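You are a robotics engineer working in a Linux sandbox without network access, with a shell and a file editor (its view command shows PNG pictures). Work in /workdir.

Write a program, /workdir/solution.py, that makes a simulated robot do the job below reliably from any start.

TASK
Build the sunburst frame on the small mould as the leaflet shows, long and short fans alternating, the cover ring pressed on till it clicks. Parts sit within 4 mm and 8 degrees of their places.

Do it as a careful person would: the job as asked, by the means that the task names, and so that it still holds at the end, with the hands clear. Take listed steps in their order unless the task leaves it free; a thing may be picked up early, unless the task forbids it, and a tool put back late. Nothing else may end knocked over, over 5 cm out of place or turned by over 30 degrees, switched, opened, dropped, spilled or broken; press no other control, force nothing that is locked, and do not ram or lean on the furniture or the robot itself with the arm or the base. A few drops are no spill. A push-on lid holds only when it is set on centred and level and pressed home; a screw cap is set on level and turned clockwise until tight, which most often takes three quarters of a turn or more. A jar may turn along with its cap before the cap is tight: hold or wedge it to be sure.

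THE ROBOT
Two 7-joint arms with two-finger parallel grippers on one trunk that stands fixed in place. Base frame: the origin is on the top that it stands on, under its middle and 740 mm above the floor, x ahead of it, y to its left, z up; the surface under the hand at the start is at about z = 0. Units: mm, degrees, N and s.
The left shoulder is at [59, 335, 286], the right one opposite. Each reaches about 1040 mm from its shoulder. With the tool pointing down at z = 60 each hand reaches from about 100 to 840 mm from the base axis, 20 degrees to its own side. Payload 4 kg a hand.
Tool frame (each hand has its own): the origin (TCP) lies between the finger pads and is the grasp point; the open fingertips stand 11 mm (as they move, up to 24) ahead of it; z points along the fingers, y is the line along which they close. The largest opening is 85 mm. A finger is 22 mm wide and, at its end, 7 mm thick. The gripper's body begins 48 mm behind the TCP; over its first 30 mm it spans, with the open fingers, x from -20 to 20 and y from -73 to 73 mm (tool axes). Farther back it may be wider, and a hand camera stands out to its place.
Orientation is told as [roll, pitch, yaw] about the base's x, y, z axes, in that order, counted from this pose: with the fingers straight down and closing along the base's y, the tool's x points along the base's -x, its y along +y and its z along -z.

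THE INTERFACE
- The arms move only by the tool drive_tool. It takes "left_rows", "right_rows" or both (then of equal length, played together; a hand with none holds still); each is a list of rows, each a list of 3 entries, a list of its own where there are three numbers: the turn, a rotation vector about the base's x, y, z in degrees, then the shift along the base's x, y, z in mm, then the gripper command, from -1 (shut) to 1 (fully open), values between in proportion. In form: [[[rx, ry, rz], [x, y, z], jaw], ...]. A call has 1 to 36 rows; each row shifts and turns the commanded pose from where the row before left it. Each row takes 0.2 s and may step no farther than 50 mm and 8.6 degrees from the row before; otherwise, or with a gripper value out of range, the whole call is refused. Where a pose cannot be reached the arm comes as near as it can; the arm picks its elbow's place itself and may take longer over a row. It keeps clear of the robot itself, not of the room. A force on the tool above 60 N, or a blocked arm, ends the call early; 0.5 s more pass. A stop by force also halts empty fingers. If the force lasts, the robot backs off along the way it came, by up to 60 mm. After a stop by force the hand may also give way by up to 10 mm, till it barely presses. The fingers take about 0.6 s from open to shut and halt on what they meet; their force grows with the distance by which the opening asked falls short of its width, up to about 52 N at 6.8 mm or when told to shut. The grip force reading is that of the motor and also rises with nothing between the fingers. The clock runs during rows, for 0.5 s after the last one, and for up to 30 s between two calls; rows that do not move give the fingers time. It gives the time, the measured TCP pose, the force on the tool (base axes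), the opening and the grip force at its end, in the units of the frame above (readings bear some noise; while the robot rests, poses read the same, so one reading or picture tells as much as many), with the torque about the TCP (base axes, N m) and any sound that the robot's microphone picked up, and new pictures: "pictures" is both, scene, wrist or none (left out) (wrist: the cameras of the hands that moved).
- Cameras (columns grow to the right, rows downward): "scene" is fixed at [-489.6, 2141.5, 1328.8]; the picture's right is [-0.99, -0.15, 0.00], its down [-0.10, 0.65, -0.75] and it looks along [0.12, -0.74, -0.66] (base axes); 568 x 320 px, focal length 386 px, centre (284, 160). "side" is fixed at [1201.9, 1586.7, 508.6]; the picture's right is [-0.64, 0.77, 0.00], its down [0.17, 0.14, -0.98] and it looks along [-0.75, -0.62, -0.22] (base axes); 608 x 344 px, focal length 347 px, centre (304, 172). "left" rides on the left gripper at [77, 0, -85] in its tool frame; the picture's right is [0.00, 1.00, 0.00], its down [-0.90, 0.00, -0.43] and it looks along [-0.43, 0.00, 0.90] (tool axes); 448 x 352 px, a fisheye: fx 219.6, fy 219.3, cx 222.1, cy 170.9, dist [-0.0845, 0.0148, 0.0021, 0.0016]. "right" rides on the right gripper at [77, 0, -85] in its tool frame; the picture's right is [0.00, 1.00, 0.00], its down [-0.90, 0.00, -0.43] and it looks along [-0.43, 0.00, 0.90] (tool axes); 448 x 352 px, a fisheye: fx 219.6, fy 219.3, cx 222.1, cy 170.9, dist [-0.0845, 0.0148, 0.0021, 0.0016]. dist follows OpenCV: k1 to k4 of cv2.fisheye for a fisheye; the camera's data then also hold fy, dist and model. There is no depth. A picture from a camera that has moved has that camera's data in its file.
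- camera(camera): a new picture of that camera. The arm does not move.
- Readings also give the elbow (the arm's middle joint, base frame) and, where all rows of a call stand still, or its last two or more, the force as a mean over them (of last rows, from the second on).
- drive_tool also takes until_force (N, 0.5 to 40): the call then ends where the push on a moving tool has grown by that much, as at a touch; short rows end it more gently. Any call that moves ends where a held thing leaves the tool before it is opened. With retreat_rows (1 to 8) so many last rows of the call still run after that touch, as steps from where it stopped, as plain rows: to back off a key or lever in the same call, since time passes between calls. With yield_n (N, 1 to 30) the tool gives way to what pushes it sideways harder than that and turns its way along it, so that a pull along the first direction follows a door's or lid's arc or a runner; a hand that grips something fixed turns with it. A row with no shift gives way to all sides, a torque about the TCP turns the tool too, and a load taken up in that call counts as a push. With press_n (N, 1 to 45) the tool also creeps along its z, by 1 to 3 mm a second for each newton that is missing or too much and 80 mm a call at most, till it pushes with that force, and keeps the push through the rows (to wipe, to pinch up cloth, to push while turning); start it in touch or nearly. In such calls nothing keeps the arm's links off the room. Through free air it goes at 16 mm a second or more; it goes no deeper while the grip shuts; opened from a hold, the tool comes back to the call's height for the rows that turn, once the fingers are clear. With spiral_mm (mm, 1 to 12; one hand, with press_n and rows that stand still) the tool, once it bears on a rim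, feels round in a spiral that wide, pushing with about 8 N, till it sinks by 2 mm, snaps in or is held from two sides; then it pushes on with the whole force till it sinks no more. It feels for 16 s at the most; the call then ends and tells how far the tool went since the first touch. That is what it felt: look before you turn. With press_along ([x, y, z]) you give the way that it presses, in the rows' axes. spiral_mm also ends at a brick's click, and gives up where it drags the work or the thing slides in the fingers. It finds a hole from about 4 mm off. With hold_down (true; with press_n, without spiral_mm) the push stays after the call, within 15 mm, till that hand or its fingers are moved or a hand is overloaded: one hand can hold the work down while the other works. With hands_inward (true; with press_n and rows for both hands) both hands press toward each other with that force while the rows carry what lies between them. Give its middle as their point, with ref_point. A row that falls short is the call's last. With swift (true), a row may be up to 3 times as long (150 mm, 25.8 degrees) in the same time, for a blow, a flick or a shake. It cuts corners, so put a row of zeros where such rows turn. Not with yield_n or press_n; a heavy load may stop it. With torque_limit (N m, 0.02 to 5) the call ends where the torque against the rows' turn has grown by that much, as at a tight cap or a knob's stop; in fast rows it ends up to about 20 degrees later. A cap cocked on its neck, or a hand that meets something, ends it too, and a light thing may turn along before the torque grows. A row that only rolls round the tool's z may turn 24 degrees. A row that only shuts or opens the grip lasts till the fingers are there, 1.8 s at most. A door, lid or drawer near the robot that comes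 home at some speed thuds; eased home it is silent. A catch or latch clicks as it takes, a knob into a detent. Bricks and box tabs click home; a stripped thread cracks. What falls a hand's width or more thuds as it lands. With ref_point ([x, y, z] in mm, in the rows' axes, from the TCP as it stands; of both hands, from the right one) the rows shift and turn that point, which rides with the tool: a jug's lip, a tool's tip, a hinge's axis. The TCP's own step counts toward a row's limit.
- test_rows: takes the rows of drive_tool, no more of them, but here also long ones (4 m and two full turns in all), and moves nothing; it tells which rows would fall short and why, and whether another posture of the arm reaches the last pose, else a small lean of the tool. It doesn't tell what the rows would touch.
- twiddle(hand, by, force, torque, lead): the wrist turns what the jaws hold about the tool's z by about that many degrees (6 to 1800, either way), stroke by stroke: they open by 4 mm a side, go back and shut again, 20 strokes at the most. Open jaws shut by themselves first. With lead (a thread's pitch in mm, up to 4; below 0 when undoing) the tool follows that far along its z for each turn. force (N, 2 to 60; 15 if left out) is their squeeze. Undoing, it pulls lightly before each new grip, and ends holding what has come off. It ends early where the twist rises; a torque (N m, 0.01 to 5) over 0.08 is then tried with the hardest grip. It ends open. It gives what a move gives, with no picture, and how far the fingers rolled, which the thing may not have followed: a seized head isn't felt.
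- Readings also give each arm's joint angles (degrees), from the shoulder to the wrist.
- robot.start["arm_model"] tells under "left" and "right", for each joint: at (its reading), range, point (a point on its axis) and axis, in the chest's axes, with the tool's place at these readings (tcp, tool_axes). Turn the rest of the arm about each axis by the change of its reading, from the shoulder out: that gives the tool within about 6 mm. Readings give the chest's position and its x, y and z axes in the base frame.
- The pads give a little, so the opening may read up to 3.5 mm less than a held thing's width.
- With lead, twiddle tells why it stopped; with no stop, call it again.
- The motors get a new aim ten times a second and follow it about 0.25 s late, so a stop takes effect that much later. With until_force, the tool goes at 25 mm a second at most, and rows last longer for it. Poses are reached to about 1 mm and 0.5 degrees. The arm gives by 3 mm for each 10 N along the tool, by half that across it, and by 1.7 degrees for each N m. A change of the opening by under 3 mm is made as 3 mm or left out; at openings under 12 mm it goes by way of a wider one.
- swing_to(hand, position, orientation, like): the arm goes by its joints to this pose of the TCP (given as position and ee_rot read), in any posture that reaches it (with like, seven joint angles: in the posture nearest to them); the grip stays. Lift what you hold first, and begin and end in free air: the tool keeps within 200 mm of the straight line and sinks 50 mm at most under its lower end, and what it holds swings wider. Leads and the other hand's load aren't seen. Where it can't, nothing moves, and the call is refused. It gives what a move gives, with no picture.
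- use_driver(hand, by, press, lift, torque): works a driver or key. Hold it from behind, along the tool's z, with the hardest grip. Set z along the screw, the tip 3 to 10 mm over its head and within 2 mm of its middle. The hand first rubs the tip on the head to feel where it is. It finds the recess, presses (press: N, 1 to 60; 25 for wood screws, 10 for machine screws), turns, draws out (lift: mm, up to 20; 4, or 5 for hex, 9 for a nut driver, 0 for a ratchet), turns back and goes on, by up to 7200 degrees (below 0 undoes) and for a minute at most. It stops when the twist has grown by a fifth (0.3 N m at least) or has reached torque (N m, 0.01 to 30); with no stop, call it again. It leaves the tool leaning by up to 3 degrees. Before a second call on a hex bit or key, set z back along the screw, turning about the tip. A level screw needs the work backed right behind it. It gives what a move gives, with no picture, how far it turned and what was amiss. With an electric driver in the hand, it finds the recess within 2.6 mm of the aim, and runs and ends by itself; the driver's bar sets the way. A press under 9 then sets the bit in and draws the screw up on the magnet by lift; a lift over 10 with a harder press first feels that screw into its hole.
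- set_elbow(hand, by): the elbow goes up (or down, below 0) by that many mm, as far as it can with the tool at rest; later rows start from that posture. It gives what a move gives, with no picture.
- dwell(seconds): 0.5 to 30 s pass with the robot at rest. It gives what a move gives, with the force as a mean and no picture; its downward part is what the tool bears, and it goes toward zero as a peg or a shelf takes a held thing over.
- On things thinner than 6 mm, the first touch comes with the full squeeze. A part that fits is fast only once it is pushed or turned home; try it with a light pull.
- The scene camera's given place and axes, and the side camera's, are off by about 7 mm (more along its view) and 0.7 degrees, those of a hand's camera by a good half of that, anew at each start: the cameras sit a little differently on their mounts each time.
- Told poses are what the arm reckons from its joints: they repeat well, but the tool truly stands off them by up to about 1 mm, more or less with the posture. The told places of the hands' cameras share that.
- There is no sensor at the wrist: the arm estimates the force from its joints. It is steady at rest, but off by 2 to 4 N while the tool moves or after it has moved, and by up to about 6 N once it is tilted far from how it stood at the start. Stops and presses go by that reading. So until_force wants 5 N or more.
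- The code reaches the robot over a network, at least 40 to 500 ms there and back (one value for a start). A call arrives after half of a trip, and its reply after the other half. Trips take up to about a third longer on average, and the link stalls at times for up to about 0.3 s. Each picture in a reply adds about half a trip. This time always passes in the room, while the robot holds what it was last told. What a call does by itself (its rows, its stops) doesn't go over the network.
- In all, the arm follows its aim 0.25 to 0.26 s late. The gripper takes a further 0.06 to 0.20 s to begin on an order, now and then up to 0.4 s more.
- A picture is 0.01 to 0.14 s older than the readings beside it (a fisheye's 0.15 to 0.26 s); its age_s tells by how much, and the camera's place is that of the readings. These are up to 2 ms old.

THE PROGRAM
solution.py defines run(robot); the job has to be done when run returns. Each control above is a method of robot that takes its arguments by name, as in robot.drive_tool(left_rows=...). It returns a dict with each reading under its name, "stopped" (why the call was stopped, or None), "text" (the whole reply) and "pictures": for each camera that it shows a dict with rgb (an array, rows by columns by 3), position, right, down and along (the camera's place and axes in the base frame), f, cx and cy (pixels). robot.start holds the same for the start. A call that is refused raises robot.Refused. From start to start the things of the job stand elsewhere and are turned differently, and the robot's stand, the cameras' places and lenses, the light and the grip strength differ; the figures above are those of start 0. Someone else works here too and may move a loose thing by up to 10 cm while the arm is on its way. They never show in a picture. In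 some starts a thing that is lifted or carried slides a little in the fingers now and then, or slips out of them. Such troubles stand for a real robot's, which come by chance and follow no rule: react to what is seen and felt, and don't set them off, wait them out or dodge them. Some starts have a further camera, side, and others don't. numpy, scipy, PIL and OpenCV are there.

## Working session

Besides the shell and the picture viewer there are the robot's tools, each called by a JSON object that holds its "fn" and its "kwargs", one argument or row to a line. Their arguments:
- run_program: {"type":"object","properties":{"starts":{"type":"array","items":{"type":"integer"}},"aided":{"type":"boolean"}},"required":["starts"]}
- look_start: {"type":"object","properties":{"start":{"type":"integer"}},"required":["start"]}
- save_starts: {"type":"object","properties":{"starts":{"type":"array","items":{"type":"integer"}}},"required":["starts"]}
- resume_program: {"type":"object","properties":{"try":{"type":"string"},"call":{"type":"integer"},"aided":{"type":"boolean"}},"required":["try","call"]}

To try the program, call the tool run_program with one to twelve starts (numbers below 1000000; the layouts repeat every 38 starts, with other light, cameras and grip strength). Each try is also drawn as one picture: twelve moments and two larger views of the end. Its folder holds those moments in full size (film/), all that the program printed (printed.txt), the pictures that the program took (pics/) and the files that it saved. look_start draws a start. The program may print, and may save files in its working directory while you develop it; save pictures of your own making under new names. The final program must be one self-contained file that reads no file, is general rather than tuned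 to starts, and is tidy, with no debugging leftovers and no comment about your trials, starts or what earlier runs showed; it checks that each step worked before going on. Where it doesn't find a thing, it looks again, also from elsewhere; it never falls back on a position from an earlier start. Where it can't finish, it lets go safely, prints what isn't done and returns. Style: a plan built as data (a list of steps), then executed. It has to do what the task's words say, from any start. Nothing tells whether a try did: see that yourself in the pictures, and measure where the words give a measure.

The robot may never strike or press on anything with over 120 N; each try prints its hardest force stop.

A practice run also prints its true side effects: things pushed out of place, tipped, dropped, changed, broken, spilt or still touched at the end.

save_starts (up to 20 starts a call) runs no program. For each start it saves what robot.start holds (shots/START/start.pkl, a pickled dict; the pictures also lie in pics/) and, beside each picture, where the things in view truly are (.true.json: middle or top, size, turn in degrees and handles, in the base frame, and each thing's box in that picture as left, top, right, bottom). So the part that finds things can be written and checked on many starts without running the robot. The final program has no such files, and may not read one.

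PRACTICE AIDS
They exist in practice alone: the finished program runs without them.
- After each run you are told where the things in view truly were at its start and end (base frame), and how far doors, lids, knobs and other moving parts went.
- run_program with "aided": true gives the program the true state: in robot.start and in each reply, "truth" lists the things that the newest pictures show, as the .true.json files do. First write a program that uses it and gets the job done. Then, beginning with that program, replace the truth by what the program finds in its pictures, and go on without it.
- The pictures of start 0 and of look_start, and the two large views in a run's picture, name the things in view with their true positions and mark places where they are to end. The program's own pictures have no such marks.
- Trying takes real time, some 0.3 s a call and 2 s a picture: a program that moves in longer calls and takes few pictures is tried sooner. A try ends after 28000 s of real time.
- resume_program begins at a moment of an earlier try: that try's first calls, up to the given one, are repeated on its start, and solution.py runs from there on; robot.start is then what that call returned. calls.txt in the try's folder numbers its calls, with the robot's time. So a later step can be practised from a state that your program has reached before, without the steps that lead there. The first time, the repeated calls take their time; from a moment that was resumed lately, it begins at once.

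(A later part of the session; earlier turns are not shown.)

```bash
cd /workdir && cat src/a_geometry.py src/b_outlines.py src/c_vision.py
```

```text
"""Builds the sunburst frame on the small mould, in the order of the leaflet.

Parts are found by fitting their known outlines to the pictures of the hand cameras. Each one is
looked at twice before it is taken, measured again in the fingers, set down by touch and checked
in its place. Lengths are in mm and angles in degrees; a pose is a 4 x 4 matrix in the base frame.
"""
from collections import Counter
from contextlib import suppress
from dataclasses import dataclass
from functools import lru_cache
from itertools import product

import cv2
import numpy as np
from scipy.ndimage import map_coordinates, maximum_filter
from scipy.optimize import least_squares
from scipy.spatial.transform import Rotation

# ---------------------------------------------------------------- poses

X, Y, Z = np.eye(3)
DOWN = np.diag([-1.0, 1.0, -1.0, 1.0])
inv = np.linalg.inv
norm = np.linalg.norm


def pose(at=(0, 0, 0), turn=(0, 0, 0)):
    """The pose with this origin and this rotation vector."""
    result = np.eye(4)
    result[:3, :3] = Rotation.from_rotvec(np.radians(turn)).as_matrix()
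    result[:3, 3] = at
    return result


def level(at, yaw=0.0):
    return pose(at, yaw * Z)


def carry(frame, points):
    return np.asarray(points, float) @ frame[:3, :3].T + frame[:3, 3]


def shifted(frame, by):
    return pose(by) @ frame


def at_height(frame, z):
    return shifted(frame, (z - frame[2, 3]) * Z)


def turn_of(frame):
    return Rotation.from_matrix(frame[:3, :3]).as_rotvec(degrees=True)


def bearing(vector):
    return np.degrees(np.arctan2(vector[1], vector[0]))


def yaw_of(frame):
    return bearing(frame[:3, 0])


def tilt_of(frame):
    return np.degrees(np.arccos(min(1.0, abs(frame[2, 2]))))


def heading(yaw):
    return np.array([np.cos(np.radians(yaw)), np.sin(np.radians(yaw)), 0.0])


def wrap(angle, period=360.0):
    return (angle + period / 2) % period - period / 2


def apart(a, b):
    """The level distance between two poses."""
    return norm(a[:2, 3] - b[:2, 3])


def unit(vectors):
    return vectors / (norm(vectors, axis=-1, keepdims=True) + 1e-9)


# ---------------------------------------------------------------- outlines of the parts

# A tint is two ways of weighing red, green and blue. A part is higher than what lies around it in
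# at least one of them: in brightness where it is lit, and in hue where it lies in a shadow.
CREAM = ((-0.5, 2.0, -0.5), (-2.5, 2.5, 0.0))
STRAW = ((0.0, 1.25, -0.25), (0.75, 1.5, -2.0))
RED = ((1.75, -0.75, -0.75), (2.2, -0.9, -1.3))
BROWN = ((1.75, -0.6, -1.15), (1.5, -1.5, 0.0))
WOOD = ((1.0, 0.25, -0.25), (2.0, -0.5, -0.5))
UNCLEAR = np.nan
STEM = 5.7      # the radius of a fan's stem


class Outline:
    """A part's edges in its own frame, in short pieces that run from `point` by `tangent` either way.
    An edge lies `radius` beside its point, as a rod's does. Where the `wall` beneath an edge faces
    the camera, the edge shows that much lower. The part looks the same when turned by its `period`.
    At its `core` points it is either `red` or pale."""

    def __init__(self, edges, middle=(0, 0, 0), period=0.0, core=(), red=False):
        self.point, self.tangent, self.outward, self.tint, self.radius, self.wall, self.group = (
            np.array(column, float) for column in zip(*edges))
        self.middle, self.period = np.array(middle, float), period
        self.core, self.red = np.reshape(core, (-1, 3)), red

    def attitudes(self, tilts):
        """The ways in which the part may be turned, if it tilts by one of these angles."""
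        for yaw in np.arange(0, self.period or 1, 3.0):
            yield level((0, 0, 0), yaw)
            for tilt in tilts:
                for axis in (yaw + 90, yaw - 90) if self.period == 360 else range(0, 360, 30):
                    yield pose(turn=tilt * heading(axis)) @ level((0, 0, 0), yaw)


def circle(r, z, facing, tint, radius=0.0, wall=0.0, group=0, count=64):
    return [(r * heading(a) + z * Z, 2 * heading(a + 90), facing * heading(a), tint, radius, wall, group)
            for a in np.arange(count) * 360 / count]


def rod(start, end, parts, sides, tint, radius, group):
    along = unit(end - start)
    return [(start + part * (end - start), 2.4 * along, side * np.cross(Z, along), tint, radius, 0.0, group)
            for part in parts for side in sides]


def mould_outline(rim=120.7, rim_z=-6.0, boss=33.9, boss_z=3.8):
    return Outline(circle(rim, rim_z, 1, BROWN, 2.0, UNCLEAR, count=96)
                   + circle(boss, boss_z, 1, BROWN, 0.7, UNCLEAR, 1))


def hoop_outline(r=110.0, z=6.0, tube=4.6):
    return Outline(circle(r, z, 1, STRAW, tube) + circle(r, z, -1, STRAW, tube, group=1))


def ring_outline(outer=41.7, inner=37.8, collar_z=16.2, slot=15.3, teeth=63.3, teeth_z=17.5):
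    edges = circle(outer, collar_z, 1, CREAM, 1.8, UNCLEAR) + circle(inner, collar_z, -1, CREAM, 1.8, UNCLEAR)
    for angle in np.arange(16) * 22.5:
        out, across, tooth = heading(angle), heading(angle + 90), heading(angle + 11.25)
        edges += [(r * out + side * slot / 2 * across + teeth_z * Z, 2 * out, -side * across, WOOD, 0.0, 0.0, 1)
                  for r in (52, 58) for side in (-1, 1)]
        edges.append((teeth * tooth + teeth_z * Z, 2 * np.cross(Z, tooth), tooth, WOOD, 0.0, 0.0, 1))
    return Outline(edges, period=22.5)


def cover_outline(outer=63.5, inner=33.0, z=17.2, wall=8.5):
    return Outline(circle(outer, z, 1, CREAM, 2.0, wall) + circle(inner, z, -1, CREAM, 2.0, UNCLEAR, 1))


def fan_outline(length, spread, stem_tint, tint, held=False, hidden=0, ray=1.9, root=4.5):
    """A fan with its butt at the origin and its rays along x, but for a `hidden` length of its stem."""
    edges = rod(0 * X, 54 * X, np.linspace(0.1, 0.9, 9), (-1, 1), stem_tint, STEM, 0)
    for y in (-3, -1.5, 0, 1.5, 3):
        rim = np.sqrt(STEM ** 2 - y ** 2)
        edges.append(((0, y, rim), 1.2 * Y, -X, stem_tint, 0.0, 2 * rim if held else UNCLEAR, 0))
    for place in (-1, -1 / 3, 1 / 3, 1):
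        start, end = 54 * X + place * root * Y, length * X + place * spread * Y
        edges += rod(start, end, (0.55, 0.67, 0.79, 0.91), (-1, 1), tint, ray, 1)
        if abs(place) == 1:
            edges += rod(start, end, (0.2, 0.37), (place,), tint, ray, 1)
        edges += [(end, 0.8 * Y, X, tint, 0.8, 0.0, 1)] * 2
    core = [(x, 0, STEM / 2) for x in range(max(10, hidden), 50, 4)]
    return Outline([edge for edge in edges if edge[0][0] >= hidden], (length / 2, 0, 0), 360.0, core, tint is RED)


# ---------------------------------------------------------------- seeing

EDGE_STEP = 0.07        # the least relative step in colour that counts as an edge
DARK = 8.0              # steps count for less where the picture is about this dark
FIELD = 1.02            # the usable half angle of a hand camera, in radians


def fingertip(opening):
    """How far the fingertips stand ahead of the TCP."""
    return np.interp(opening, [0, 25, 45, 65, 85], [23.3, 23.0, 20.9, 17.0, 10.1])


class View:
    """A hand camera's picture, with the hand's state and the camera's mounting error."""

    def __init__(self, picture, tool, opening, mount):
        axes = np.stack([picture[key] for key in ("right", "down", "along")], axis=1)
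        self.told = pose(picture["position"])
        self.told[:3, :3] = Rotation.from_matrix(axes).as_matrix()
        self.camera = self.told @ mount
        self.tool, self.opening = tool, opening
        self.focal = np.array([picture["f"], picture.get("fy", picture["f"])])
        self.centre = np.array([picture["cx"], picture["cy"]])
        self.lens = np.r_[1.0, picture["dist"]][::-1]
        self.colours = cv2.GaussianBlur(np.asarray(picture["rgb"], np.float32) + 2, (0, 0), 0.7)

    def project(self, points, camera=None):
        local = carry(inv(self.camera if camera is None else camera), points)
        across = norm(local[..., :2], axis=-1) + 1e-9
        angle = np.minimum(np.arctan2(across, local[..., 2]), 1.4)
        scale = angle * np.polyval(self.lens, angle ** 2) / across
        return self.centre + self.focal * local[..., :2] * scale[..., None]

    def shows(self, points):
        """Which points lie inside the picture and are not behind the gripper."""
        pixels = self.project(points)
        size = np.array(self.colours.shape[1::-1])
        seen = ((pixels > 4) & (pixels < size - 5)).all(-1)
        seen &= unit(points - self.camera[:3, 3]) @ self.camera[:3, 2] > np.cos(FIELD)
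        local = carry(inv(self.tool), points)
        eye = (inv(self.tool) @ self.camera)[:3, 3]
        for x in (14, 0, -12):
            part = (eye[0] - x) / np.maximum(eye[0] - local[..., 0], 1e-6)
            out = abs(eye[1] + part * (local[..., 1] - eye[1])) - self.opening / 2
            back = fingertip(self.opening) - eye[2] - part * (local[..., 2] - eye[2])
            pad = (back > -2) & (out > -1) & (out < 10)
            links = (back > 26) & (out > -1 - self.opening / 6) & (out < 12 + 2 * (back - 26))
            seen &= ~((part < 1) & (pad | links | (back > 76)))
        return seen

    def silhouette(self, outline, frame):
        """Where the outline's edges lie on the part as seen from here, and which ones show."""
        sight = unit(outline.point - carry(inv(frame), self.camera[:3, 3]))
        side = unit(np.cross(outline.tangent, sight))
        side *= np.sign((side * outline.outward).sum(1))[:, None]
        wall = np.where((sight * outline.outward).sum(1) < -0.03, outline.wall, 0.0)
        points = outline.point + side * outline.radius[:, None] - np.outer(np.nan_to_num(wall), Z)
        return points, side, ~np.isnan(wall) & self.shows(carry(frame, points))

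    def edges(self, outline, frame, reach):
        """Looks up to `reach` pixels across each edge of the outline for that edge."""
        points, side, seen = self.silhouette(outline, frame)
        index, points, side = np.flatnonzero(seen), points[seen], side[seen]
        pixels = self.project(carry(frame, points))
        along = self.project(carry(frame, points + outline.tangent[seen])) - pixels
        normal = unit(along)[:, ::-1] * [-1, 1]
        scale = ((self.project(carry(frame, points + side)) - pixels) * normal).sum(1)
        normal *= np.sign(scale)[:, None]
        offsets = np.arange(-reach - 2, reach + 2.1, 0.5)
        grid = (pixels[:, None, None] + offsets[:, None, None] * normal[:, None, None]
                + np.linspace(-1, 1, 5)[:, None] * along[:, None, None])
        values = np.stack([map_coordinates(self.colours[..., i], [grid[..., 1], grid[..., 0]], order=1,
                                           mode="nearest").mean(2) for i in range(3)], 1)
        usual = values.mean(2, keepdims=True)
        profile = outline.tint[seen] @ (values / usual) / (1 + DARK / usual.mean(1, keepdims=True))
        step = sum(np.roll(profile, i, 2) - np.roll(profile, -i, 2) for i in (1, 2, 3))[..., 3:-3] / 3
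        before, here, after, offsets = step[..., :-2], step[..., 1:-1], step[..., 2:], offsets[4:-4]
        peaks = np.where((here >= before) & (here > after) & (here > EDGE_STEP), here, 0.0)
        exact = offsets + np.clip(0.25 * (before - after) / np.minimum(before - 2 * here + after, -1e-6), -0.25, 0.25)
        weights = np.sqrt(np.minimum(peaks, 0.3)) * np.exp(-(offsets / reach) ** 2)
        best = (np.arange(len(index)),
                *np.divmod(np.argmax(weights.reshape(-1, 2 * len(offsets)), 1), len(offsets)))
        miss, found = exact[best], peaks[best] > 0
        close = found & (abs(miss) < np.maximum(1.2, abs(scale)))
        return Edges(self, points[found], (pixels + miss[:, None] * normal)[found], normal[found], index, index[close])


@dataclass
class Edges:
    """Points of a part, matched with the edges found for them in one view."""
    view: View
    points: np.ndarray
    pixels: np.ndarray
    normal: np.ndarray
    expected: np.ndarray    # the pieces of the outline that should show
    borne_out: np.ndarray   # those that do, at their places

    def errors(self, frame, camera=None):
        return ((self.view.project(carry(frame, self.points), camera) - self.pixels) * self.normal).sum(1)


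def support(outline, frame, view):
    """How well the view bears out the outline's edges and its colour, from 0 to 1."""
    edges = view.edges(outline, frame, 2.0)
    if len(edges.expected) < 0.2 * len(outline.point):
        return 0.0
    expected, hits = outline.group[edges.expected], outline.group[edges.borne_out]
    shares = [((hits == group).sum() + 1) / ((expected == group).sum() + 2) for group in set(expected)]
    result = np.prod(shares) ** (1 / len(shares))
    core = carry(frame, outline.core)
    columns, rows = np.rint(view.project(core[view.shows(core)])).astype(int).T
    if len(rows):
        redness = np.median(view.colours[rows, columns, 0] / view.colours[rows, columns, 1])
        result *= np.clip((redness - 1.13 if outline.red else 1.5 - redness) / 0.2, 0, 1)
    return result


def shows_winding(frame, view):
    """Whether the view shows the ribs of a fan's wound stem, next to the butt."""
    points = [[(x, y, STEM - 0.3) for y in (-2, 0, 2)] for x in np.arange(2, 20, 0.65)]
    columns, rows = view.project(carry(frame, points)).T
    light = np.log(map_coordinates(view.colours.sum(2), [rows, columns], order=1).mean(0))
    return np.median(abs(light[2:-2] - (light[:-4] + light[4:]) / 2)) > 0.045


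def nudged(frame, change, pivot=(0, 0, 0)):
    """The pose, shifted and turned about a point of its own by six small numbers."""
    return frame @ pose(np.add(change[:3], pivot), change[3:]) @ pose(np.negative(pivot))


def fit(outline, frame, views, slack, reaches):
    """Fits a part's pose to the views; `slack` is how far it may shift and turn on each own axis."""
    slack = np.asarray(slack, float)
    change = np.zeros(6)
    for reach in reaches:
        matches = [view.edges(outline, nudged(frame, change * slack, outline.middle), reach) for view in views]

        def errors(trial):
            moved = nudged(frame, trial * slack, outline.middle)
            return np.concatenate([match.errors(moved) for match in matches])

        for _ in range(3):
            error = errors(change)
            slope = np.stack([errors(change + 1e-3 * axis) - error for axis in np.eye(6)], 1) / 1e-3
            weighted = slope.T / (1 + (3 * error / reach) ** 2)
            change -= np.linalg.solve(weighted @ slope + np.eye(6), weighted @ error + change)
    return nudged(frame, change * slack, outline.middle)


def slopes(view, tint, points):
    """How clearly, and toward which side, the tint rises at each point of a level grid."""
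    flat = cv2.remap(view.colours, view.project(points).astype(np.float32), None, cv2.INTER_LINEAR)
    flat = cv2.GaussianBlur(flat, (0, 0), 0.8)
    rises = np.stack(np.gradient(flat, axis=(0, 1)), -2) / (cv2.blur(flat, (7, 7)) + 2)[:, :, None]
    tinted = [rises @ weights for weights in np.reshape(tint, (2, 3))]
    return sum(rise / (0.04 + norm(rise, axis=-1, keepdims=True)) for rise in tinted) * view.shows(points)[..., None]


def spot(outline, views, around, half, heights, tilts, most):
    """The poses within `half` of a place at which the views together look most like the outline."""
    cell = np.clip((views[0].camera[2, 3] - np.mean(heights)) / 170, 1.2, 2.0)
    offsets = outline.point + outline.outward * outline.radius[:, None] - outline.middle
    tints = [tuple(tint.flat) for tint in outline.tint]
    rim, size = int(norm(offsets, axis=1).max() / cell) + 2, 2 * int(half / cell)
    xs, ys = (around[i] + cell * (np.arange(size + 2 * rim) - rim - size / 2) for i in (0, 1))

    @lru_cache(maxsize=None)
    def layer(tint, z):
        """For 16 directions, how clearly each cell at this height shows an edge that faces that way."""
        grid = np.stack(np.broadcast_arrays(xs[:, None], ys[None, :], z), -1)
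        slope = np.mean([slopes(view, tint, grid) for view in views], 0)
        return [(-50 * slope @ heading(22.5 * k)[:2]).astype(np.int16) for k in range(16)]

    frames = [at_height(attitude, z) for attitude in outline.attitudes(tilts) for z in heights]
    best, which = np.zeros((size, size), np.int16), np.zeros((size, size), int)
    for number, frame in enumerate(frames):
        points = carry(frame, offsets)
        if points[:, 2].min() < 0 or points[:, 2].max() > 120:
            continue
        cells = (np.rint(points[:, :2] / cell).astype(int) + rim).tolist()
        ways = (np.rint(bearing(frame[:3, :3] @ outline.outward.T) / 22.5).astype(int) % 16).tolist()
        score = np.zeros_like(best)
        for tint, z, way, (i, j) in zip(tints, (points[:, 2] // 5 * 5 + 2.5).tolist(), ways, cells):
            score += layer(tint, z)[way][i:i + size, j:j + size]
        which[score > best] = number
        best = np.maximum(best, score)
    peaks = np.argwhere((best == maximum_filter(best, int(24 / cell))) & (best > 14 * len(offsets)))
    return [shifted(frames[which[i, j]], (xs[i + rim], ys[j + rim], 0)) @ pose(-outline.middle)
            for i, j in sorted(peaks, key=lambda peak: -best[tuple(peak)])[:most]]


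def calibrate(outline, frame, views):
    """Finds a camera's mounting error, and the place of a level thing of known height, together."""
    slack = np.array([4, 4, 4, 0.5, 0.5, 0.5])
    change = np.zeros(8)

    def unpack(trial):
        return pose(trial[:3], trial[3:6]), shifted(frame, (trial[6], trial[7], 0))

    for reach in (10, 6, 3, 2, 1.5):
        matches = [view.edges(outline, unpack(change)[1], reach) for view in views]

        def errors(trial):
            mount, moved = unpack(trial)
            return np.concatenate([match.errors(moved, match.view.told @ mount) for match in matches]
                                  + [trial[:6] / slack])

        change = least_squares(errors, change, loss="cauchy", f_scale=reach / 3, max_nfev=15).x
        for view in views:
            view.camera = view.told @ unpack(change)[0]
    return unpack(change)
```

```bash
cd /workdir && cat src/d_arm.py; sed -n 1,250p src/e_builder.py
```

```text
# ---------------------------------------------------------------- the arms

WRIST = 309.5               # from the TCP back to the centre of the wrist
REACH = (265.0, 708.0)      # the least and the most between shoulder and wrist
UPPER_ARM = 421.0
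FOLD = 350.0                # a wrist nearer than this to the top of the upright upper arm flips the shoulder
KEEP_OFF = 230.0            # the least between the TCP and the axis of the other arm's foot
LOW, HIGH = 130.0, 310.0    # heights of the TCP that clear the work, and all else on the table
AT_EASE = [-30, 15, 0, 95, 0, 74, 30]   # joint angles with room to move every way


class Setback(Exception):
    """Something went otherwise than planned, and the step has to be tried again."""


class Unfinished(Exception):
    """A step cannot be done."""


def hand(at, yaw, lean=0.0):
    """A tool pose with the fingers down and the camera behind them, looking along `yaw`."""
    return level(at, yaw) @ pose(turn=lean * Y) @ DOWN


def facing(tool):
    return yaw_of(tool @ DOWN)


class Arm:
    """One arm with its gripper and its camera."""

    def __init__(self, robot, side):
        self.robot, self.side = robot, side
        self.shoulder, self.neighbour = (
            np.add(robot.start["chest position"], robot.start["arm_model"][name]["point"][1])
            for name in (side, "right" if side == "left" else "left"))
        self.mount, self.calibrated, self.sounds = np.eye(4), False, []
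        self.read(robot.start)
        self.aim, self.jaws, self.parked = self.tool, 85.0, False

    def read(self, reply):
        turn = Rotation.from_euler("xyz", reply[self.side + "_ee_rot"], degrees=True)
        self.tool = pose(reply[self.side + "_position"], turn.as_rotvec(degrees=True)) @ DOWN
        self.opening = reply[self.side + "_opening"]
        last_joint = reply[self.side + "_joint angles"][6]
        roughly = 180 + (last_joint if self.side == "right" else -last_joint)
        self.wound = roughly + wrap(self.winding(self.tool) - roughly)

    def outward(self, tool):
        return bearing(tool[:3, 3] - self.shoulder)

    def winding(self, tool):
        """How far the wrist is wound at a pose; it cannot turn on past 0 or 360."""
        return (facing(tool) - self.outward(tool)) % 360

    def nearest(self, tool):
        """The pose, shifted level by as little as it takes to bring it within reach."""
        away = (tool[:3, 3] - self.neighbour)[:2]
        tool = shifted(tool, max(0.0, KEEP_OFF - norm(away)) * heading(bearing(away)))
        wrist = carry(tool, -WRIST * Z) - self.shoulder
        least, most = np.square(REACH) - wrist[2] ** 2
        limits = np.sqrt([max(least, FOLD ** 2 - (wrist[2] - UPPER_ARM) ** 2, 0), most])
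        out = norm(wrist[:2])
        return shifted(tool, (np.clip(out, *limits) - out) * heading(bearing(wrist)))

    def reaches(self, tool):
        """Whether the arm can come down on the pose from above."""
        return all(apart(goal, self.nearest(goal)) < 0.01 for goal in (tool, shifted(tool, 35 * Z)))

    def rows(self, goals, step):
        rows, start, wound = [], self.aim, self.wound
        for goal in goals:
            turn = wrap(facing(goal) - facing(start))
            wound += turn - wrap(self.outward(goal) - self.outward(start))
            if abs(wound - 180) > (180 if abs(turn) > 20 else 195):
                turn, wound = turn + wound % 360 - wound, wound % 360
            shift = goal[:3, 3] - start[:3, 3]
            tilt = turn_of(inv(start) @ pose(turn=-turn * Z) @ goal)
            count = int(max(norm(shift) / step, (abs(turn) + norm(tilt)) / 8.4)) + 1
            way = [pose(turn=part * turn * Z) @ start @ pose(turn=part * tilt)
                   for part in np.linspace(0, 1, count + 1)]
            rows += [self.row(turn_of(b @ inv(a)), shift / count) for a, b in zip(way, way[1:])]
            start = goal
        return rows

    def row(self, turn=(0, 0, 0), shift=(0, 0, 0)):
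        return [list(map(float, turn)), list(map(float, shift)), float(self.jaws / 42.5 - 1)]

    def play(self, rows, **options):
        """Sends the rows. Returns why they were stopped, if they were."""
        self.parked = False
        for first in range(0, len(rows), 36):
            try:
                reply = self.robot.drive_tool(**{self.side + "_rows": rows[first:first + 36]},
                                              pictures="none", **options)
            except self.robot.Refused as refusal:
                raise Setback(refusal) from refusal
            self.read(reply)
            self.sounds += [reply["heard"]] if "heard" in reply else []
            if reply["stopped"]:
                self.aim = self.tool
                return reply["stopped"]
        return None

    def is_at(self, goal):
        error = inv(goal) @ self.tool
        return norm(error[:3, 3]) < 4 and norm(turn_of(error)) < 2.5

    def move(self, *goals, step=40.0):
        """Goes through the poses in free air, and tells whether the last one was reached."""
        stopped = self.play(self.rows(goals, step) + [self.row()])
        if stopped:
            raise Setback(stopped)
        arrived, error = self.is_at(goals[-1]), inv(goals[-1]) @ self.tool
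        self.aim = goals[-1] @ pose(0.35 * error[:3, 3], 0.35 * turn_of(error)) if arrived else self.tool
        return arrived

    def travel(self, goal, height=LOW, step=40.0):
        """Goes up, across at no less than `height`, and down."""
        top = max(height, self.aim[2, 3], goal[2, 3])
        return self.move(*(self.nearest(at_height(end, top)) for end in (self.aim, goal)), goal, step=step)

    def feel(self, goal, step, force):
        """Goes slowly toward the pose, till something is met."""
        if not self.play(self.rows([goal], step), until_force=force):
            self.aim = goal if self.is_at(goal) else self.tool

    def grip(self, opening):
        self.jaws = opening
        self.play([self.row()] * 2)

    def look(self):
        picture = self.robot.camera(camera=self.side)["pictures"][self.side]
        return View(picture, self.tool, self.opening, self.mount)

    def look_at(self, aimed, distance, ahead, aside=0.0):
        """A view from that far back along a tool pose which has its TCP on the thing to be seen."""
        goal = self.nearest(aimed @ pose((-ahead, aside, -distance)))
        if not self.travel(goal):
            self.park()
            self.travel(goal)
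        return self.look()

    def park(self):
        """Takes the hand up and out of the way, and the arm into an easy posture."""
        if self.parked:
            return
        goal = hand((self.shoulder[0] + 330, self.shoulder[1] + np.sign(self.shoulder[1]) * 220, HIGH + 50), 180)
        self.move(self.nearest(at_height(self.aim, goal[2, 3])))
        try:
            self.read(self.robot.swing_to(hand=self.side, position=goal[:3, 3].tolist(), orientation=[0, 0, 180],
                                          like=AT_EASE))
            self.aim = self.tool
        except self.robot.Refused:
            self.move(goal)
        self.parked = self.is_at(goal)


# ---------------------------------------------------------------- the parts and how to hold them

ALLOWED_SHIFT, ALLOWED_TURN = 4.0, 8.0
SLOT = 22.5                     # from one slot of the ring to the next
CLEARANCE = 162.0               # from the mould's axis to just beyond the tips of the long fans
ANY_HEIGHT = range(1, 92, 7)    # how a part may lie after a mishap
ANY_TILT = (10, 20, 30)


@dataclass(eq=False)
class Kind:
    name: str
    outline: Outline
    rests: tuple                # the heights at which it lies as laid out
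    seat: tuple = ()            # its place: distance from the mould's axis, and height
    grips: tuple = ()           # tool poses in the part's frame
    openings: tuple = ()        # to come around it, when shut on it, and to let it go
    distance: float = 115.0     # from how far it is looked at
    early: float = 3.5          # how far above its seat it may touch down, since it sags or slides in the fingers
    in_hand: Outline = None     # its outlines in the fingers and under the cover ring, where those differ
    covered: Outline = None

    @property
    def is_fan(self):
        return self.outline.period == 360


def wall_grips(radius, height):
    return tuple(hand(radius * heading(a) + height * Z, a + side)
                 for a in np.arange(16) * SLOT for side in (-90, 90))


def fan_kind(name, balance, *shape):
    grips = tuple(hand((x, 0, 11 * abs(np.sin(np.radians(lean))) - 8), 0, lean) @ pose(-fingertip(12) * Z)
                  for x in (balance, balance - 5.5, balance - 11) for lean in (0, -8, 8, -16, 16, -24, 24))
    return Kind(name, fan_outline(*shape), (22, 9), (45.3, 68), grips, (24, 11.9, 19), early=8.0,
                in_hand=fan_outline(*shape, held=True), covered=fan_outline(*shape, hidden=26))


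MOULD = Kind("mould", mould_outline(), (57,))
HOOP = Kind("hoop", hoop_outline(), (9,), (0, 54), wall_grips(110.5, 25.5), (40, 12.5, 24), 190, 6.5)
RING = Kind("slotted ring", ring_outline(), (9,), (0, 57), wall_grips(48.5, 30.5), (48, 28.3, 40), 135)
COVER = Kind("cover ring", cover_outline(), (9,), (0, 70.5), wall_grips(47.5, 29), (54, 36.7, 48), 135)
LONG = fan_kind("long fan", 42.5, 111.2, 17, CREAM, STRAW)
SHORT = fan_kind("short fan", 37.5, 91, 14.8, RED, RED)
KINDS = (MOULD, HOOP, RING, COVER, LONG, SHORT)

# Points of the table over which the hands search, and how the hand stands to a point (ahead, aside)
# for the three views of a search. Then the views that calibrate a camera (turn, distance, ahead, aside).
STATIONS = [(x, y, 0) for x in (560, 380, 700) for y in (0, 280, -280, 540, -540)]
TRIANGLE = [(-25, -50), (-25, 50), (50, 0)]
CALIBRATION = [(-135, 55, 50, 0), (-70, 170, 20, 50), (0, 55, 40, 30),
               (0, 110, 0, -50), (70, 190, 50, -30), (135, 55, 50, 0)]


def middle(kind, frame):
    return carry(frame, kind.outline.middle)


def levelled(outline, frame):
    return level(carry(frame, outline.middle), yaw_of(frame)) @ pose(-outline.middle)


def is_askew(kind, frame):
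    """Whether this is a fan that does not lie level on the rack."""
    return kind.is_fan and (abs(middle(kind, frame)[2] - kind.rests[0]) > 4 or tilt_of(frame) > 4)


def as_gripped(kind, frame):
    """A fan's round stem is gripped from above, however it is rolled."""
    pitch = -np.degrees(np.arcsin(frame[2, 0]))
    return level(frame[:3, 3], yaw_of(frame)) @ pose(turn=pitch * Y) if kind.is_fan else frame


def same(kind, a, b, within):
    """Whether two poses can be those of one part."""
    turned = kind.is_fan and abs(wrap(yaw_of(a) - yaw_of(b))) > 20
    return norm((middle(kind, a) - middle(kind, b))[:2]) < within and not turned


def measure(outline, frame, views, slack):
    """Fits a part's pose. A part that turns out nearly level is taken to be level."""
    slack = np.array(slack) * [1, 1, 1, 1, 1, outline.period > 0]
    found = fit(outline, frame, views, slack, (5, 3, 2, 1.5))
    if 0.01 < tilt_of(found) < 4:
        found = fit(outline, levelled(outline, found), views, slack * [1, 1, 1, 0, 0, 1], (2, 1.5))
    return found


@dataclass(eq=False)
class Sighting:
    frame: np.ndarray
    worth: float


def best_fit(outline, starts, view, slack):
    """Fits a part from several starting poses; the first one counts unless another is clearly better."""
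    fits = [Sighting(frame, support(outline, frame, view))
            for frame in (measure(outline, start, [view], slack) for start in starts)]
    return max(fits, key=lambda found: found.worth + 0.05 * (found is fits[0]))


@dataclass(eq=False)
class Attempt:
    """One go at taking a part."""
    kind: Kind
    frame: np.ndarray
    arm: Arm
    grip: np.ndarray
    rack: int = None    # a fan that lies badly is first laid on this free place, and then taken from there

    @property
    def tool(self):
        """The hand's pose on the part, with the fingertips clear of what it lies on."""
        tool = as_gripped(self.kind, self.frame) @ self.grip
        lowest = carry(tool, [(x, 0, fingertip(12)) for x in (-11, 11)])[:, 2].min()
        return shifted(tool, max(2 * is_askew(self.kind, self.frame), 2 - lowest) * Z)


# ---------------------------------------------------------------- the work

class Builder:
    def __init__(self, robot):
        self.arms = {side: Arm(robot, side) for side in ("left", "right")}
        self.arm = self.arms["left"]
        self.sightings = {kind: [] for kind in KINDS}
        self.laid_out = {}      # where the first part of each kind was found
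        self.vacant = {kind: [] for kind in KINDS}      # the free places on the rack
        self.centre = None      # the mould's pose, later the slotted ring's, with slot 0 along its x
        self.course = None      # the way that slot 0 is meant to point
        self.placed = set()     # (kind, slot) of the parts seen in their places
        self.attempts = []      # at the part that is being placed
        self.doubted = set()    # the slots for which a fan was taken anew because of how it looked in the fingers
        self.pressed = False

    def use(self, arm):
        for other in self.arms.values():
            if other is not arm:
                other.park()
        self.arm = arm
        return arm

    def seat(self, kind, slot=0, frame=None):
        """Where a part belongs. A round one keeps the turn that it has in `frame`, as far as it can."""
        yaw = yaw_of(self.centre) + slot * SLOT if kind.is_fan or frame is None else yaw_of(frame)
        if kind is RING:
            yaw += wrap(yaw_of(self.centre) - yaw, SLOT)
        return at_height(level(self.centre[:3, 3] + kind.seat[0] * heading(yaw), yaw), kind.seat[1])

    def tried(self, kind, frame):
        """The earlier attempts at a part that lies so."""
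        return [old for old in self.attempts if old.kind is kind and same(kind, old.frame, frame, 8)]

    # ------------------------------------------------------------ finding

    def is_loose(self, kind, frame, view):
        """False for a pose inside the mould, and for one that is only a seated fan seen in this view."""
        if self.centre is None:
            return True
        eye, at = view.camera[:3, 3], middle(kind, frame)
        if at[2] < 45 and norm((at - self.centre[:3, 3])[:2]) < 110:
            return False
        seats = [self.seat(kind, slot) for placed, slot in self.placed if placed is kind]
        return not any(same(kind, shifted(frame, (eye - at) * (seat[2, 3] - at[2]) / (eye[2] - at[2])), seat, 10)
                       for seat in seats)

    def detect(self, kind, views, around, half, heights, tilts=()):
        """The loose parts of a kind around a point. Of several views, two have to show a part."""
        lean = 6 if tilts else 0
        frames = [measure(kind.outline, frame, views, (5, 5, 5, lean, lean, 3))
                  for frame in spot(kind.outline, views, around, half, heights, tilts, 20 if kind.is_fan else 3)]
        return [Sighting(frame, sorted(support(kind.outline, frame, view) for view in views)[-2:][0])
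                for frame in frames if self.is_loose(kind, frame, views[0])]

    def remember(self, kind, sightings):
        """Keeps the surest sighting of each part."""
        kept = []
        for sighting in sorted(sightings + self.sightings[kind], key=lambda s: -s.worth):
            if not any(same(kind, sighting.frame, other.frame, 15) for other in kept):
                kept.append(sighting)
        self.sightings[kind] = kept

    def views_of(self, point, height):
        """Three views of the table around a point."""
        point = np.multiply(point, (1, 1, 0))
        arm = self.use(min(self.arms.values(), key=lambda one: norm(point - one.shoulder) - 150 * (one is self.arm)))
        arm.jaws = 85
        return [arm.look_at(hand(point, 180), height, ahead, aside) for ahead, aside in TRIANGLE]

    def survey(self, sought, station):
        """Looks at the table from high above."""
        views = self.views_of(station, HIGH)
        for kind in KINDS:
            if kind.is_fan or (kind, 0) not in self.placed:
                heights = ANY_HEIGHT if kind is sought and kind in self.laid_out else kind.rests
                self.remember(kind, [Sighting(s.frame, 0.6 * s.worth)
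                                     for s in self.detect(kind, views, station, 380, heights)
                                     if s.worth > (0.4 if kind is SHORT else 0.6)])

    def note_strays(self, kind, views, point):
        """Looks for parts that lie anyhow. One that lies where none was known is the next to be taken."""
        found = [s for s in self.detect(kind, views, point, 130, ANY_HEIGHT, ANY_TILT) if s.worth > 0.55]
        for sighting in found:
            sighting.worth += not any(same(kind, sighting.frame, old.frame, 6) for old in self.sightings[kind])
        self.remember(kind, found)

    def comb(self, kind, slot, point):
        """Looks closely for a part that has gone astray near a point. It may have fallen into its place."""
        views = self.views_of(point, kind.distance + 85)
        if not self.accept(kind, slot, views):
            self.note_strays(kind, views, point)

    def rank(self, kind, slot, sighting):
        """A fan that blocks the slot comes first, then parts that lie on top. A fan that is on the table
        or hard to reach waits till a place on the rack is free."""
        frame, z = sighting.frame, sighting.frame[2, 3]
        blocks = kind.is_fan and same(kind, frame, self.seat(kind, slot), 15)
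        waits = kind.is_fan and not self.vacant[kind] and (
            z < 10 or not any(arm.reaches(frame @ kind.grips[0]) for arm in self.arms.values()))
        return sighting.worth + 3 * blocks + max(0, z - 26) / 100 - 0.6 * (waits + len(self.tried(kind, frame)))

    def candidates(self, kind, slot=0):
        """Gives one sighting after another, and searches the table when they run out."""
        nearest_first = sorted(STATIONS, key=lambda point: norm((point - self.arm.tool[:3, 3])[:2]))
        for station in [None] + (nearest_first if kind in self.laid_out else STATIONS):
            if station:
                self.survey(kind, station)
            for _ in range(12):
                if self.sightings[kind]:
                    best = max(self.sightings[kind], key=lambda sighting: self.rank(kind, slot, sighting))
                    self.sightings[kind].remove(best)
                    yield best.frame
        raise Unfinished(f"no {kind.name} was found")

    def size_up(self, attempt):
        """Looks at a part from above; at a fan that lies askew also from both sides. Gives the views too."""
        kind, guess, arm = attempt.kind, attempt.frame, self.use(attempt.arm)
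        aimed = shifted(attempt.tool, middle(kind, guess) - attempt.tool[:3, 3])
        views = [arm.look_at(aimed, kind.distance, 50)]
        seen = self.detect(kind, views, middle(kind, guess), 130, kind.rests)
        starts = [guess] + [s.frame for s in seen if same(kind, s.frame, guess, 15)]
        part = best_fit(kind.outline, starts, views[0], (5, 5, 3, 2, 2, 3))
        self.remember(kind, [s for s in seen if s.worth > 0.7])
        if part.worth > 0.45 and is_askew(kind, part.frame):
            views += [arm.look_at(aimed, kind.distance, 50, aside) for aside in (-60, 60)]
            seen = self.detect(kind, views, middle(kind, part.frame), 40, ANY_HEIGHT, ANY_TILT)
            part = max((s for s in seen if same(kind, s.frame, part.frame, 20)), key=lambda s: s.worth, default=part)
        return part, views

    def find(self, kind, slot):
```

```bash
cd /workdir && sed -n 250,620p src/e_builder.py
```

```text
    def find(self, kind, slot):
        """Finds a loose part, and leaves the open fingers just above it."""
        for guess in self.candidates(kind, slot):
            attempt = self.choose(kind, guess, slot)
            if attempt is None:
                continue
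            arm = attempt.arm
            arm.jaws = kind.openings[0]
            part, views = self.size_up(attempt)
            attempt = self.choose(kind, part.frame, slot)
            if part.worth < 0.55 or attempt is None:
                continue
            self.sightings[kind] = [s for s in self.sightings[kind] if not same(kind, s.frame, part.frame, 15)]
            if attempt.arm is not arm:
                self.remember(kind, [part])
                continue
            cramped = is_askew(kind, part.frame) or len(self.tried(kind, part.frame)) % 2
            arm.jaws = kind.openings[2 if cramped else 0]
            self.attempts.append(attempt)
            arm.travel(shifted(attempt.tool, 35 * Z), 0)
            views.append(arm.look())
            attempt.frame = measure(kind.outline, part.frame, views, (3, 3, 3, 3, 3, 3))
            supports = [support(kind.outline, attempt.frame, view) for view in views]
            if min(supports[-1], max(supports[:-1])) > 0.5:
                self.laid_out.setdefault(kind, attempt.frame)
                return attempt
            self.comb(kind, slot, middle(kind, attempt.frame))
            raise Setback(f"the {kind.name} was not where it had been seen")

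    def choose(self, kind, frame, slot):
        """The arm and the grip that best serve both to take the part and to set it down."""
        targets, costs = {None: self.seat(kind, slot, frame)}, {}
        if is_askew(kind, frame) or kind is SHORT and all(old.rack is None for old in self.attempts):
            targets.update(enumerate(self.vacant[kind]))
        for arm, grip, rack in product(self.arms.values(), kind.grips, targets):
            attempt = Attempt(kind, frame, arm, grip, rack)
            take, put = attempt.tool, targets[rack] @ grip
            if arm.reaches(take) and arm.reaches(put):
                costs[attempt] = self.cost(attempt, take, put)
        return min(costs, key=costs.get, default=None)

    def cost(self, attempt, take, put):
        """What speaks against an attempt: a lean, a change of arms, an uneasy posture, a grip tried in vain.
        Between the long fans there is room for a short one's first grip only."""
        kind, arm, tip = attempt.kind, attempt.arm, carry(attempt.grip, 23 * Z)
        cost = (tilt_of(take) + tilt_of(put)) / 8 + (arm is not self.arm)
        for old in self.tried(kind, attempt.frame):
            cost += 2 * (norm(tip - carry(old.grip, 23 * Z)) < (4 if kind.is_fan else 45)) + 0.4 * (old.arm is arm)
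        if not kind.is_fan:
            return cost + max(0, 280 - apart(take, self.centre)) / 25 + sum(
                ((arm.winding(tool) - 180) / 70) ** 2 - norm(tool[:2, 3]) / 150 + norm(tool[:3, 3] - arm.shoulder) / 300
                for tool in (take, put))
        inward = carry(kind.grips[0], 23 * Z)[0] - tip[0]
        cost += inward / 20 + sum(abs(norm(tool[:3, 3] - arm.shoulder) - 520) for tool in (take, put)) / 1000
        if attempt.rack is not None:
            return cost + 3
        cramped = kind is SHORT and attempt.grip is not kind.grips[0]
        return cost + 13 * is_askew(kind, attempt.frame) + cramped * (4 + 2 * inward)

    def track(self, view):
        """Measures the slotted ring anew, or the mould until the ring is on it. They may have been moved."""
        outline, starts = (RING if (RING, 0) in self.placed else MOULD).outline, [self.centre]
        if support(outline, self.centre, view) < 0.5:
            starts += [level(frame[:3, 3], yaw_of(self.centre))
                       for frame in spot(outline, [view], self.centre[:3, 3], 110, MOULD.rests, (), 1)]
        found = best_fit(outline, starts, view, (3, 3, 0, 0, 0, 2))
        if found.worth > 0.6:
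            self.centre = found.frame

    # ------------------------------------------------------------ handling

    def holds(self, kind):
        return self.arm.jaws == 0 and abs(self.arm.opening - kind.openings[1]) < 4

    def reach_around(self, attempt):
        """Lowers the open fingers around the part. Where a fan lies close to something, they feel along its
        stem for room; failing that, they rake it aside for the next try: on the table, away from the mat."""
        arm, kind = self.arm, attempt.kind
        along, across, _, origin = as_gripped(kind, attempt.frame)[:3].T
        for shift in (0,) if attempt.rack is None else (0, -9, -18, -26):
            goal = shifted(attempt.tool, shift * along)
            arm.move(*([shifted(arm.aim, 20 * Z)] if shift else []), shifted(goal, 33 * Z))
            arm.feel(goal, 4, 8)
            if arm.is_at(goal):
                return
        if is_askew(kind, attempt.frame) and arm.tool[2, 3] < 45:
            outward = origin[2] < 11 or len(self.tried(kind, attempt.frame)) % 2
            away = across * np.sign(across @ (origin - self.centre[:3, 3]))
            arm.feel(shifted(goal, (22 if outward else -22) * away), 4, 20)
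        raise Setback(f"the fingers did not get around the {kind.name}")

    def take(self, attempt):
        """Grips the part, and lifts it clear and level. Returns its pose in the tool's frame."""
        arm, kind, frame = self.arm, attempt.kind, as_gripped(attempt.kind, attempt.frame)
        self.reach_around(attempt)
        arm.grip(0)
        if not self.holds(kind):
            raise Setback(f"the fingers missed the {kind.name}")
        racked = kind.is_fan and not is_askew(kind, frame)
        held = inv(arm.tool) @ (at_height(frame, kind.rests[0]) if racked else frame)
        if kind.is_fan:
            held[1, 3] = 0      # the fingers have drawn the stem to their middle
        arm.move(shifted(arm.aim, 12 * Z), step=6)
        offsets = carry(frame, kind.outline.point) - self.centre[:3, 3]
        overhung = CLEARANCE - norm(offsets[:, :2], axis=1).min()
        if overhung > 0 and middle(kind, frame)[2] < 45:
            arm.move(shifted(arm.aim, overhung * heading(bearing(offsets.mean(0)))), step=10)
        if tilt_of(frame) > 1:
            arm.move(at_height(levelled(kind.outline, arm.aim @ held) @ inv(held), LOW + 10), step=15)
        return held

    def in_hand(self, kind, slot, held, view):
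        """Looks how the part lies in the fingers, where it may have slid. A round part is measured anew.
        The fingers hide too much of a fan for that: one that has clearly moved has to be taken again."""
        expected = view.tool @ held
        if not kind.is_fan:
            part = best_fit(kind.outline, [expected, shifted(expected, -6 * Z)], view, (2, 2, 2, 1, 1, 2))
            return inv(view.tool) @ part.frame if part.worth > 0.55 else held
        part = best_fit(kind.in_hand, [expected], view, (3, 0.1, 0.5, 0, 1, 0.1))
        if part.worth < 0.55 and not shows_winding(expected, view) and slot not in self.doubted:
            self.doubted.add(slot)
            raise Setback(f"the {kind.name} has slid in the fingers")
        return held

    def put(self, kind, slot, held):
        """Carries the part to its place, sets it down and lets it go. Round parts go down till they touch.
        The loose slotted ring follows a fan that is laid in it: so a fan stops just short of pressing on it,
        and is aimed so that it leads the ring back to its course."""
        arm = self.arm
        goal = self.seat(kind, slot, arm.tool @ held) @ inv(held)
        arm.travel(shifted(goal, 30 * Z), step=30)
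        for _ in range(2):
            view = arm.look()
            if kind.is_fan:
                self.track(view)
            held = self.in_hand(kind, slot, held, view)
            lead = np.clip(wrap(self.course - yaw_of(self.centre)), -1, 1)
            goal = self.seat(kind, slot + lead / SLOT, arm.tool @ held) @ inv(held)
            if not arm.move(shifted(goal, 28 * Z)) or not self.holds(kind):
                break
            above, step = (0.8, 2.5) if kind.is_fan else (-4, 1.5)
            arm.feel(shifted(goal, above * Z), step, 6)
            if apart(arm.tool, goal) < 3 and arm.tool[2, 3] < goal[2, 3] + kind.early:
                return self.let_go(kind)
            arm.move(shifted(goal, 30 * Z), step=15)
        raise Setback(f"the {kind.name} did not go into its place")

    def let_go(self, kind):
        self.arm.grip(kind.openings[2])
        self.arm.move(shifted(self.arm.aim, 20 * Z), step=10)

    def lay_down(self, kind, tool, hang=0.0):
        """Sets the held part down, by touch, with the hand at about this pose. It may `hang` lower."""
        try:
            self.arm.travel(shifted(tool, (30 + hang) * Z), LOW + hang, step=30)
            self.arm.feel(shifted(tool, -4 * Z), 3.5, 6)
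        finally:
            self.let_go(kind)

    def lay_on_rack(self, kind, rack, held):
        place = self.vacant[kind].pop(rack)
        self.lay_down(kind, place @ inv(held))
        self.remember(kind, [Sighting(place, 3.0)])

    def recover(self, attempt, slot):
        """After a mishap: puts back what is still held, and looks for the part and at the work."""
        kind, still_held = attempt.kind, self.holds(attempt.kind)
        with suppress(Setback):
            if still_held:
                self.lay_down(kind, attempt.tool, 80 if kind.is_fan else 20)
            else:
                self.let_go(kind)
        self.comb(kind, slot, middle(kind, self.arm.tool @ inv(attempt.grip)))
        if still_held:
            self.audit()

    # ------------------------------------------------------------ checking

    def sits(self, kind, slot, views):
        """Whether the views show a part of this kind in its place. While that can still be mended,
        the part has to be well inside what is allowed."""
        seat, finished = self.seat(kind, slot), (COVER, 0) in self.placed
        outline = kind.covered if finished and kind.is_fan else kind.outline
        slack = ((1 if finished else 3, 1, 1.5, 1, 1, 1.5) if kind.is_fan else (3, 3, 2, 2, 2, 3))
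        found = measure(outline, seat, views, slack)
        off = middle(kind, found) - middle(kind, seat)
        seen = max(support(outline, found, view) for view in views)
        share = 1.0 if finished else 0.75
        return (seen > (0.7 if kind is COVER else 0.5) and norm(off[:2]) < share * ALLOWED_SHIFT and off[2] < 3.5
                and norm(turn_of(inv(seat) @ found)) < share * ALLOWED_TURN)

    def accept(self, kind, slot, views):
        """Counts a part as placed if the views show it so."""
        if self.sits(kind, slot, views):
            self.placed.add((kind, slot))
            self.attempts.clear()
            if kind is RING:
                self.centre = self.seat(RING)
                self.track(views[-1])
        return (kind, slot) in self.placed

    def check(self, kind, slot):
        """Looks at a part that has been set down; if in doubt, also from other sides."""
        arm, views = self.arm, []
        arm.move(shifted(arm.aim, 25 * Z))
        arm.jaws = 60
        for yaw in facing(arm.aim) + np.array([0, 50, -50]):
            views.append(arm.look_at(hand(self.centre[:3, 3], yaw), kind.distance - 10, 85 if kind.is_fan else 50))
            self.track(views[-1])
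            if self.accept(kind, slot, views):
                return True
        return False

    def inspect(self):
        """Looks at the work from four sides."""
        arm, views = self.arm, []
        arm.jaws = 85
        for yaw in arm.outward(self.centre) + np.array([45, 135, 225, 315]):
            views.append(arm.look_at(hand(self.centre[:3, 3], yaw), 125, 85))
            self.track(views[-1])
        return views

    # ------------------------------------------------------------ the steps; each does nothing once it is done

    def calibrate(self, side):
        """Finds the mould, and from views of it how this hand's camera sits on its mount."""
        arm = self.arms[side]
        guesses = self.candidates(MOULD) if self.centre is None else iter([self.centre] * 2)
        while not arm.calibrated:
            self.use(arm).park()
            guess = next(guesses, None)
            if guess is None:
                raise Unfinished("the mould could not be measured")
            self.use(arm)
            views = [arm.look_at(hand(guess[:3, 3], arm.outward(guess) + 180 + turn), distance, ahead, aside)
                     for turn, distance, ahead, aside in CALIBRATION]
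            mount, frame = calibrate(MOULD.outline, at_height(guess, MOULD.rests[0]), views)
            if np.median([support(MOULD.outline, frame, view) for view in views]) > 0.5:
                arm.mount, arm.calibrated, self.centre = mount, True, frame
                self.placed.add((MOULD, 0))

    def number_slots(self):
        """Lets slot 0 point the way in which most of the long fans are laid out."""
        if self.course is not None:
            return
        known = [sighting.frame for sighting in self.sightings[LONG]] or [next(self.candidates(LONG))]
        point = np.median([middle(LONG, frame) for frame in known], 0)
        seen = [s for s in self.detect(LONG, self.views_of(point, 200), point, 130, LONG.rests) if s.worth > 0.7]
        self.remember(LONG, seen)
        yaws = np.array([yaw_of(s.frame) for s in seen] or [yaw_of(frame) for frame in known])
        self.course = min(yaws, key=lambda yaw: abs(wrap(yaws - yaw)).sum())
        self.centre = level(self.centre[:3, 3], self.course)

    def install(self, kind, slot=0):
        """Brings one part to its place."""
        while (kind, slot) not in self.placed:
            attempt = self.find(kind, slot)
            try:
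                held = self.take(attempt)
                if attempt.rack is not None:
                    self.lay_on_rack(kind, attempt.rack, held)
                    continue
                self.put(kind, slot, held)
            except Setback:
                self.recover(attempt, slot)
                raise
            if kind.is_fan and not is_askew(kind, attempt.frame) and attempt.grip is kind.grips[0]:
                self.vacant[kind].append(attempt.frame)
            if not self.check(kind, slot):
                self.comb(kind, slot, middle(kind, self.seat(kind, slot)))
                raise Setback(f"the {kind.name} does not sit in its place")

    def uncover(self):
        """If the cover ring has come to lie loose on the fans, puts it back on the mat."""
        if COVER in self.laid_out and any(s.frame[2, 3] > 25 for s in self.sightings[COVER]):
            attempt = self.find(COVER, 0)
            home = level(self.laid_out[COVER][:3, 3], yaw_of(attempt.frame))
            try:
                self.take(attempt)
            finally:
                self.lay_down(COVER, home @ attempt.grip)
                self.sightings[COVER] = [Sighting(home, 1.0)]

    def audit(self):
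        """Before the cover goes on: fans that have shifted are marked to be set again."""
        if (COVER, 0) in self.placed:
            return
        views = self.inspect()
        wrong = {(kind, slot) for kind, slot in self.placed if kind.is_fan and not self.sits(kind, slot, views)}
        self.placed -= wrong
        for kind in {kind for kind, _ in wrong}:
            self.note_strays(kind, views, self.centre[:3, 3])
        if wrong:
            raise Setback("fans have shifted")

    def press(self):
        """Presses the cover ring down with both open fingers, harder and harder, until it clicks."""
        arm = self.arm
        if self.pressed:
            return
        arm.jaws = 85
        top = hand(self.seat(COVER)[:3, 3] + (19 + fingertip(85)) * Z, facing(arm.aim))
        arm.travel(shifted(top, 12 * Z))
        arm.sounds.clear()
        arm.feel(shifted(top, -10 * Z), 2, 6)
        if arm.tool[2, 3] < top[2, 3] - 8:
            self.placed.remove((COVER, 0))
            arm.move(shifted(top, 40 * Z))
            raise Setback("the cover ring is not there")
        pushes = [([arm.row()] * 10, {"press_n": force}) for force in (15, 25, 35, 45)]
        for rows, options in pushes + [([arm.row(shift=-Z)] * 18, {})]:
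            arm.play(rows, **options)
            self.pressed = any(word in sound for sound in arm.sounds for word in ("snap", "click"))
            if self.pressed:
                break
        arm.aim = arm.tool
        arm.play(arm.rows([shifted(top, 40 * Z)], 10))
        arm.aim = arm.tool
        if not self.pressed:
            arm.travel(shifted(top, 60 * Z) @ pose(turn=90 * Z))
            raise Setback("the cover ring did not click")

    def confirm(self):
        """Measures all that shows of the finished frame against the mould."""
        views = self.inspect()
        self.centre = measure(MOULD.outline, self.centre, views, (3, 3, 0, 0, 0, 0))
        wrong = [kind.name + (f" in slot {slot}" if kind.is_fan else "") for kind, slot in self.placed
                 if kind not in (MOULD, RING) and not self.sits(kind, slot, views)]
        if wrong:
            raise Unfinished("out of place: " + ", ".join(sorted(wrong)))


# ---------------------------------------------------------------- the plan

RETRIES = 6
PLAN = [
    ("measure the mould with the left hand", Builder.calibrate, "left"),
    ("measure the mould with the right hand", Builder.calibrate, "right"),
    ("number the slots", Builder.number_slots),
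    ("lay the hoop on the mould", Builder.install, HOOP),
    ("set the slotted ring over the boss", Builder.install, RING),
    *[(f"lay a long fan in slot {slot}", Builder.install, LONG, slot) for slot in range(0, 16, 2)],
    *[(f"lay a short fan in slot {slot}", Builder.install, SHORT, slot) for slot in range(1, 16, 2)],
    ("keep the fans uncovered", Builder.uncover),
    ("check the fans", Builder.audit),
    ("set the cover ring on", Builder.install, COVER),
    ("press the cover ring till it clicks", Builder.press),
    ("check the frame", Builder.confirm),
]


def run(robot):
    """Works through the plan. After a setback it takes up the first step that is not done."""
    builder, setbacks, number = Builder(robot), Counter(), 0
    try:
        while number < len(PLAN):
            _, action, *arguments = PLAN[number]
            try:
                action(builder, *arguments)
                number += 1
            except Setback as setback:
                setbacks[number] += 1
                if setbacks[number] > RETRIES:
                    raise Unfinished(setback) from setback
                number = 0
        print("The sunburst frame is built.")
    except Unfinished as reason:
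        print(f"Stopped: {reason}. Not done:", "; ".join(step[0] for step in PLAN[number:]))
    for arm in builder.arms.values():
        with suppress(Setback):
            arm.park()
```

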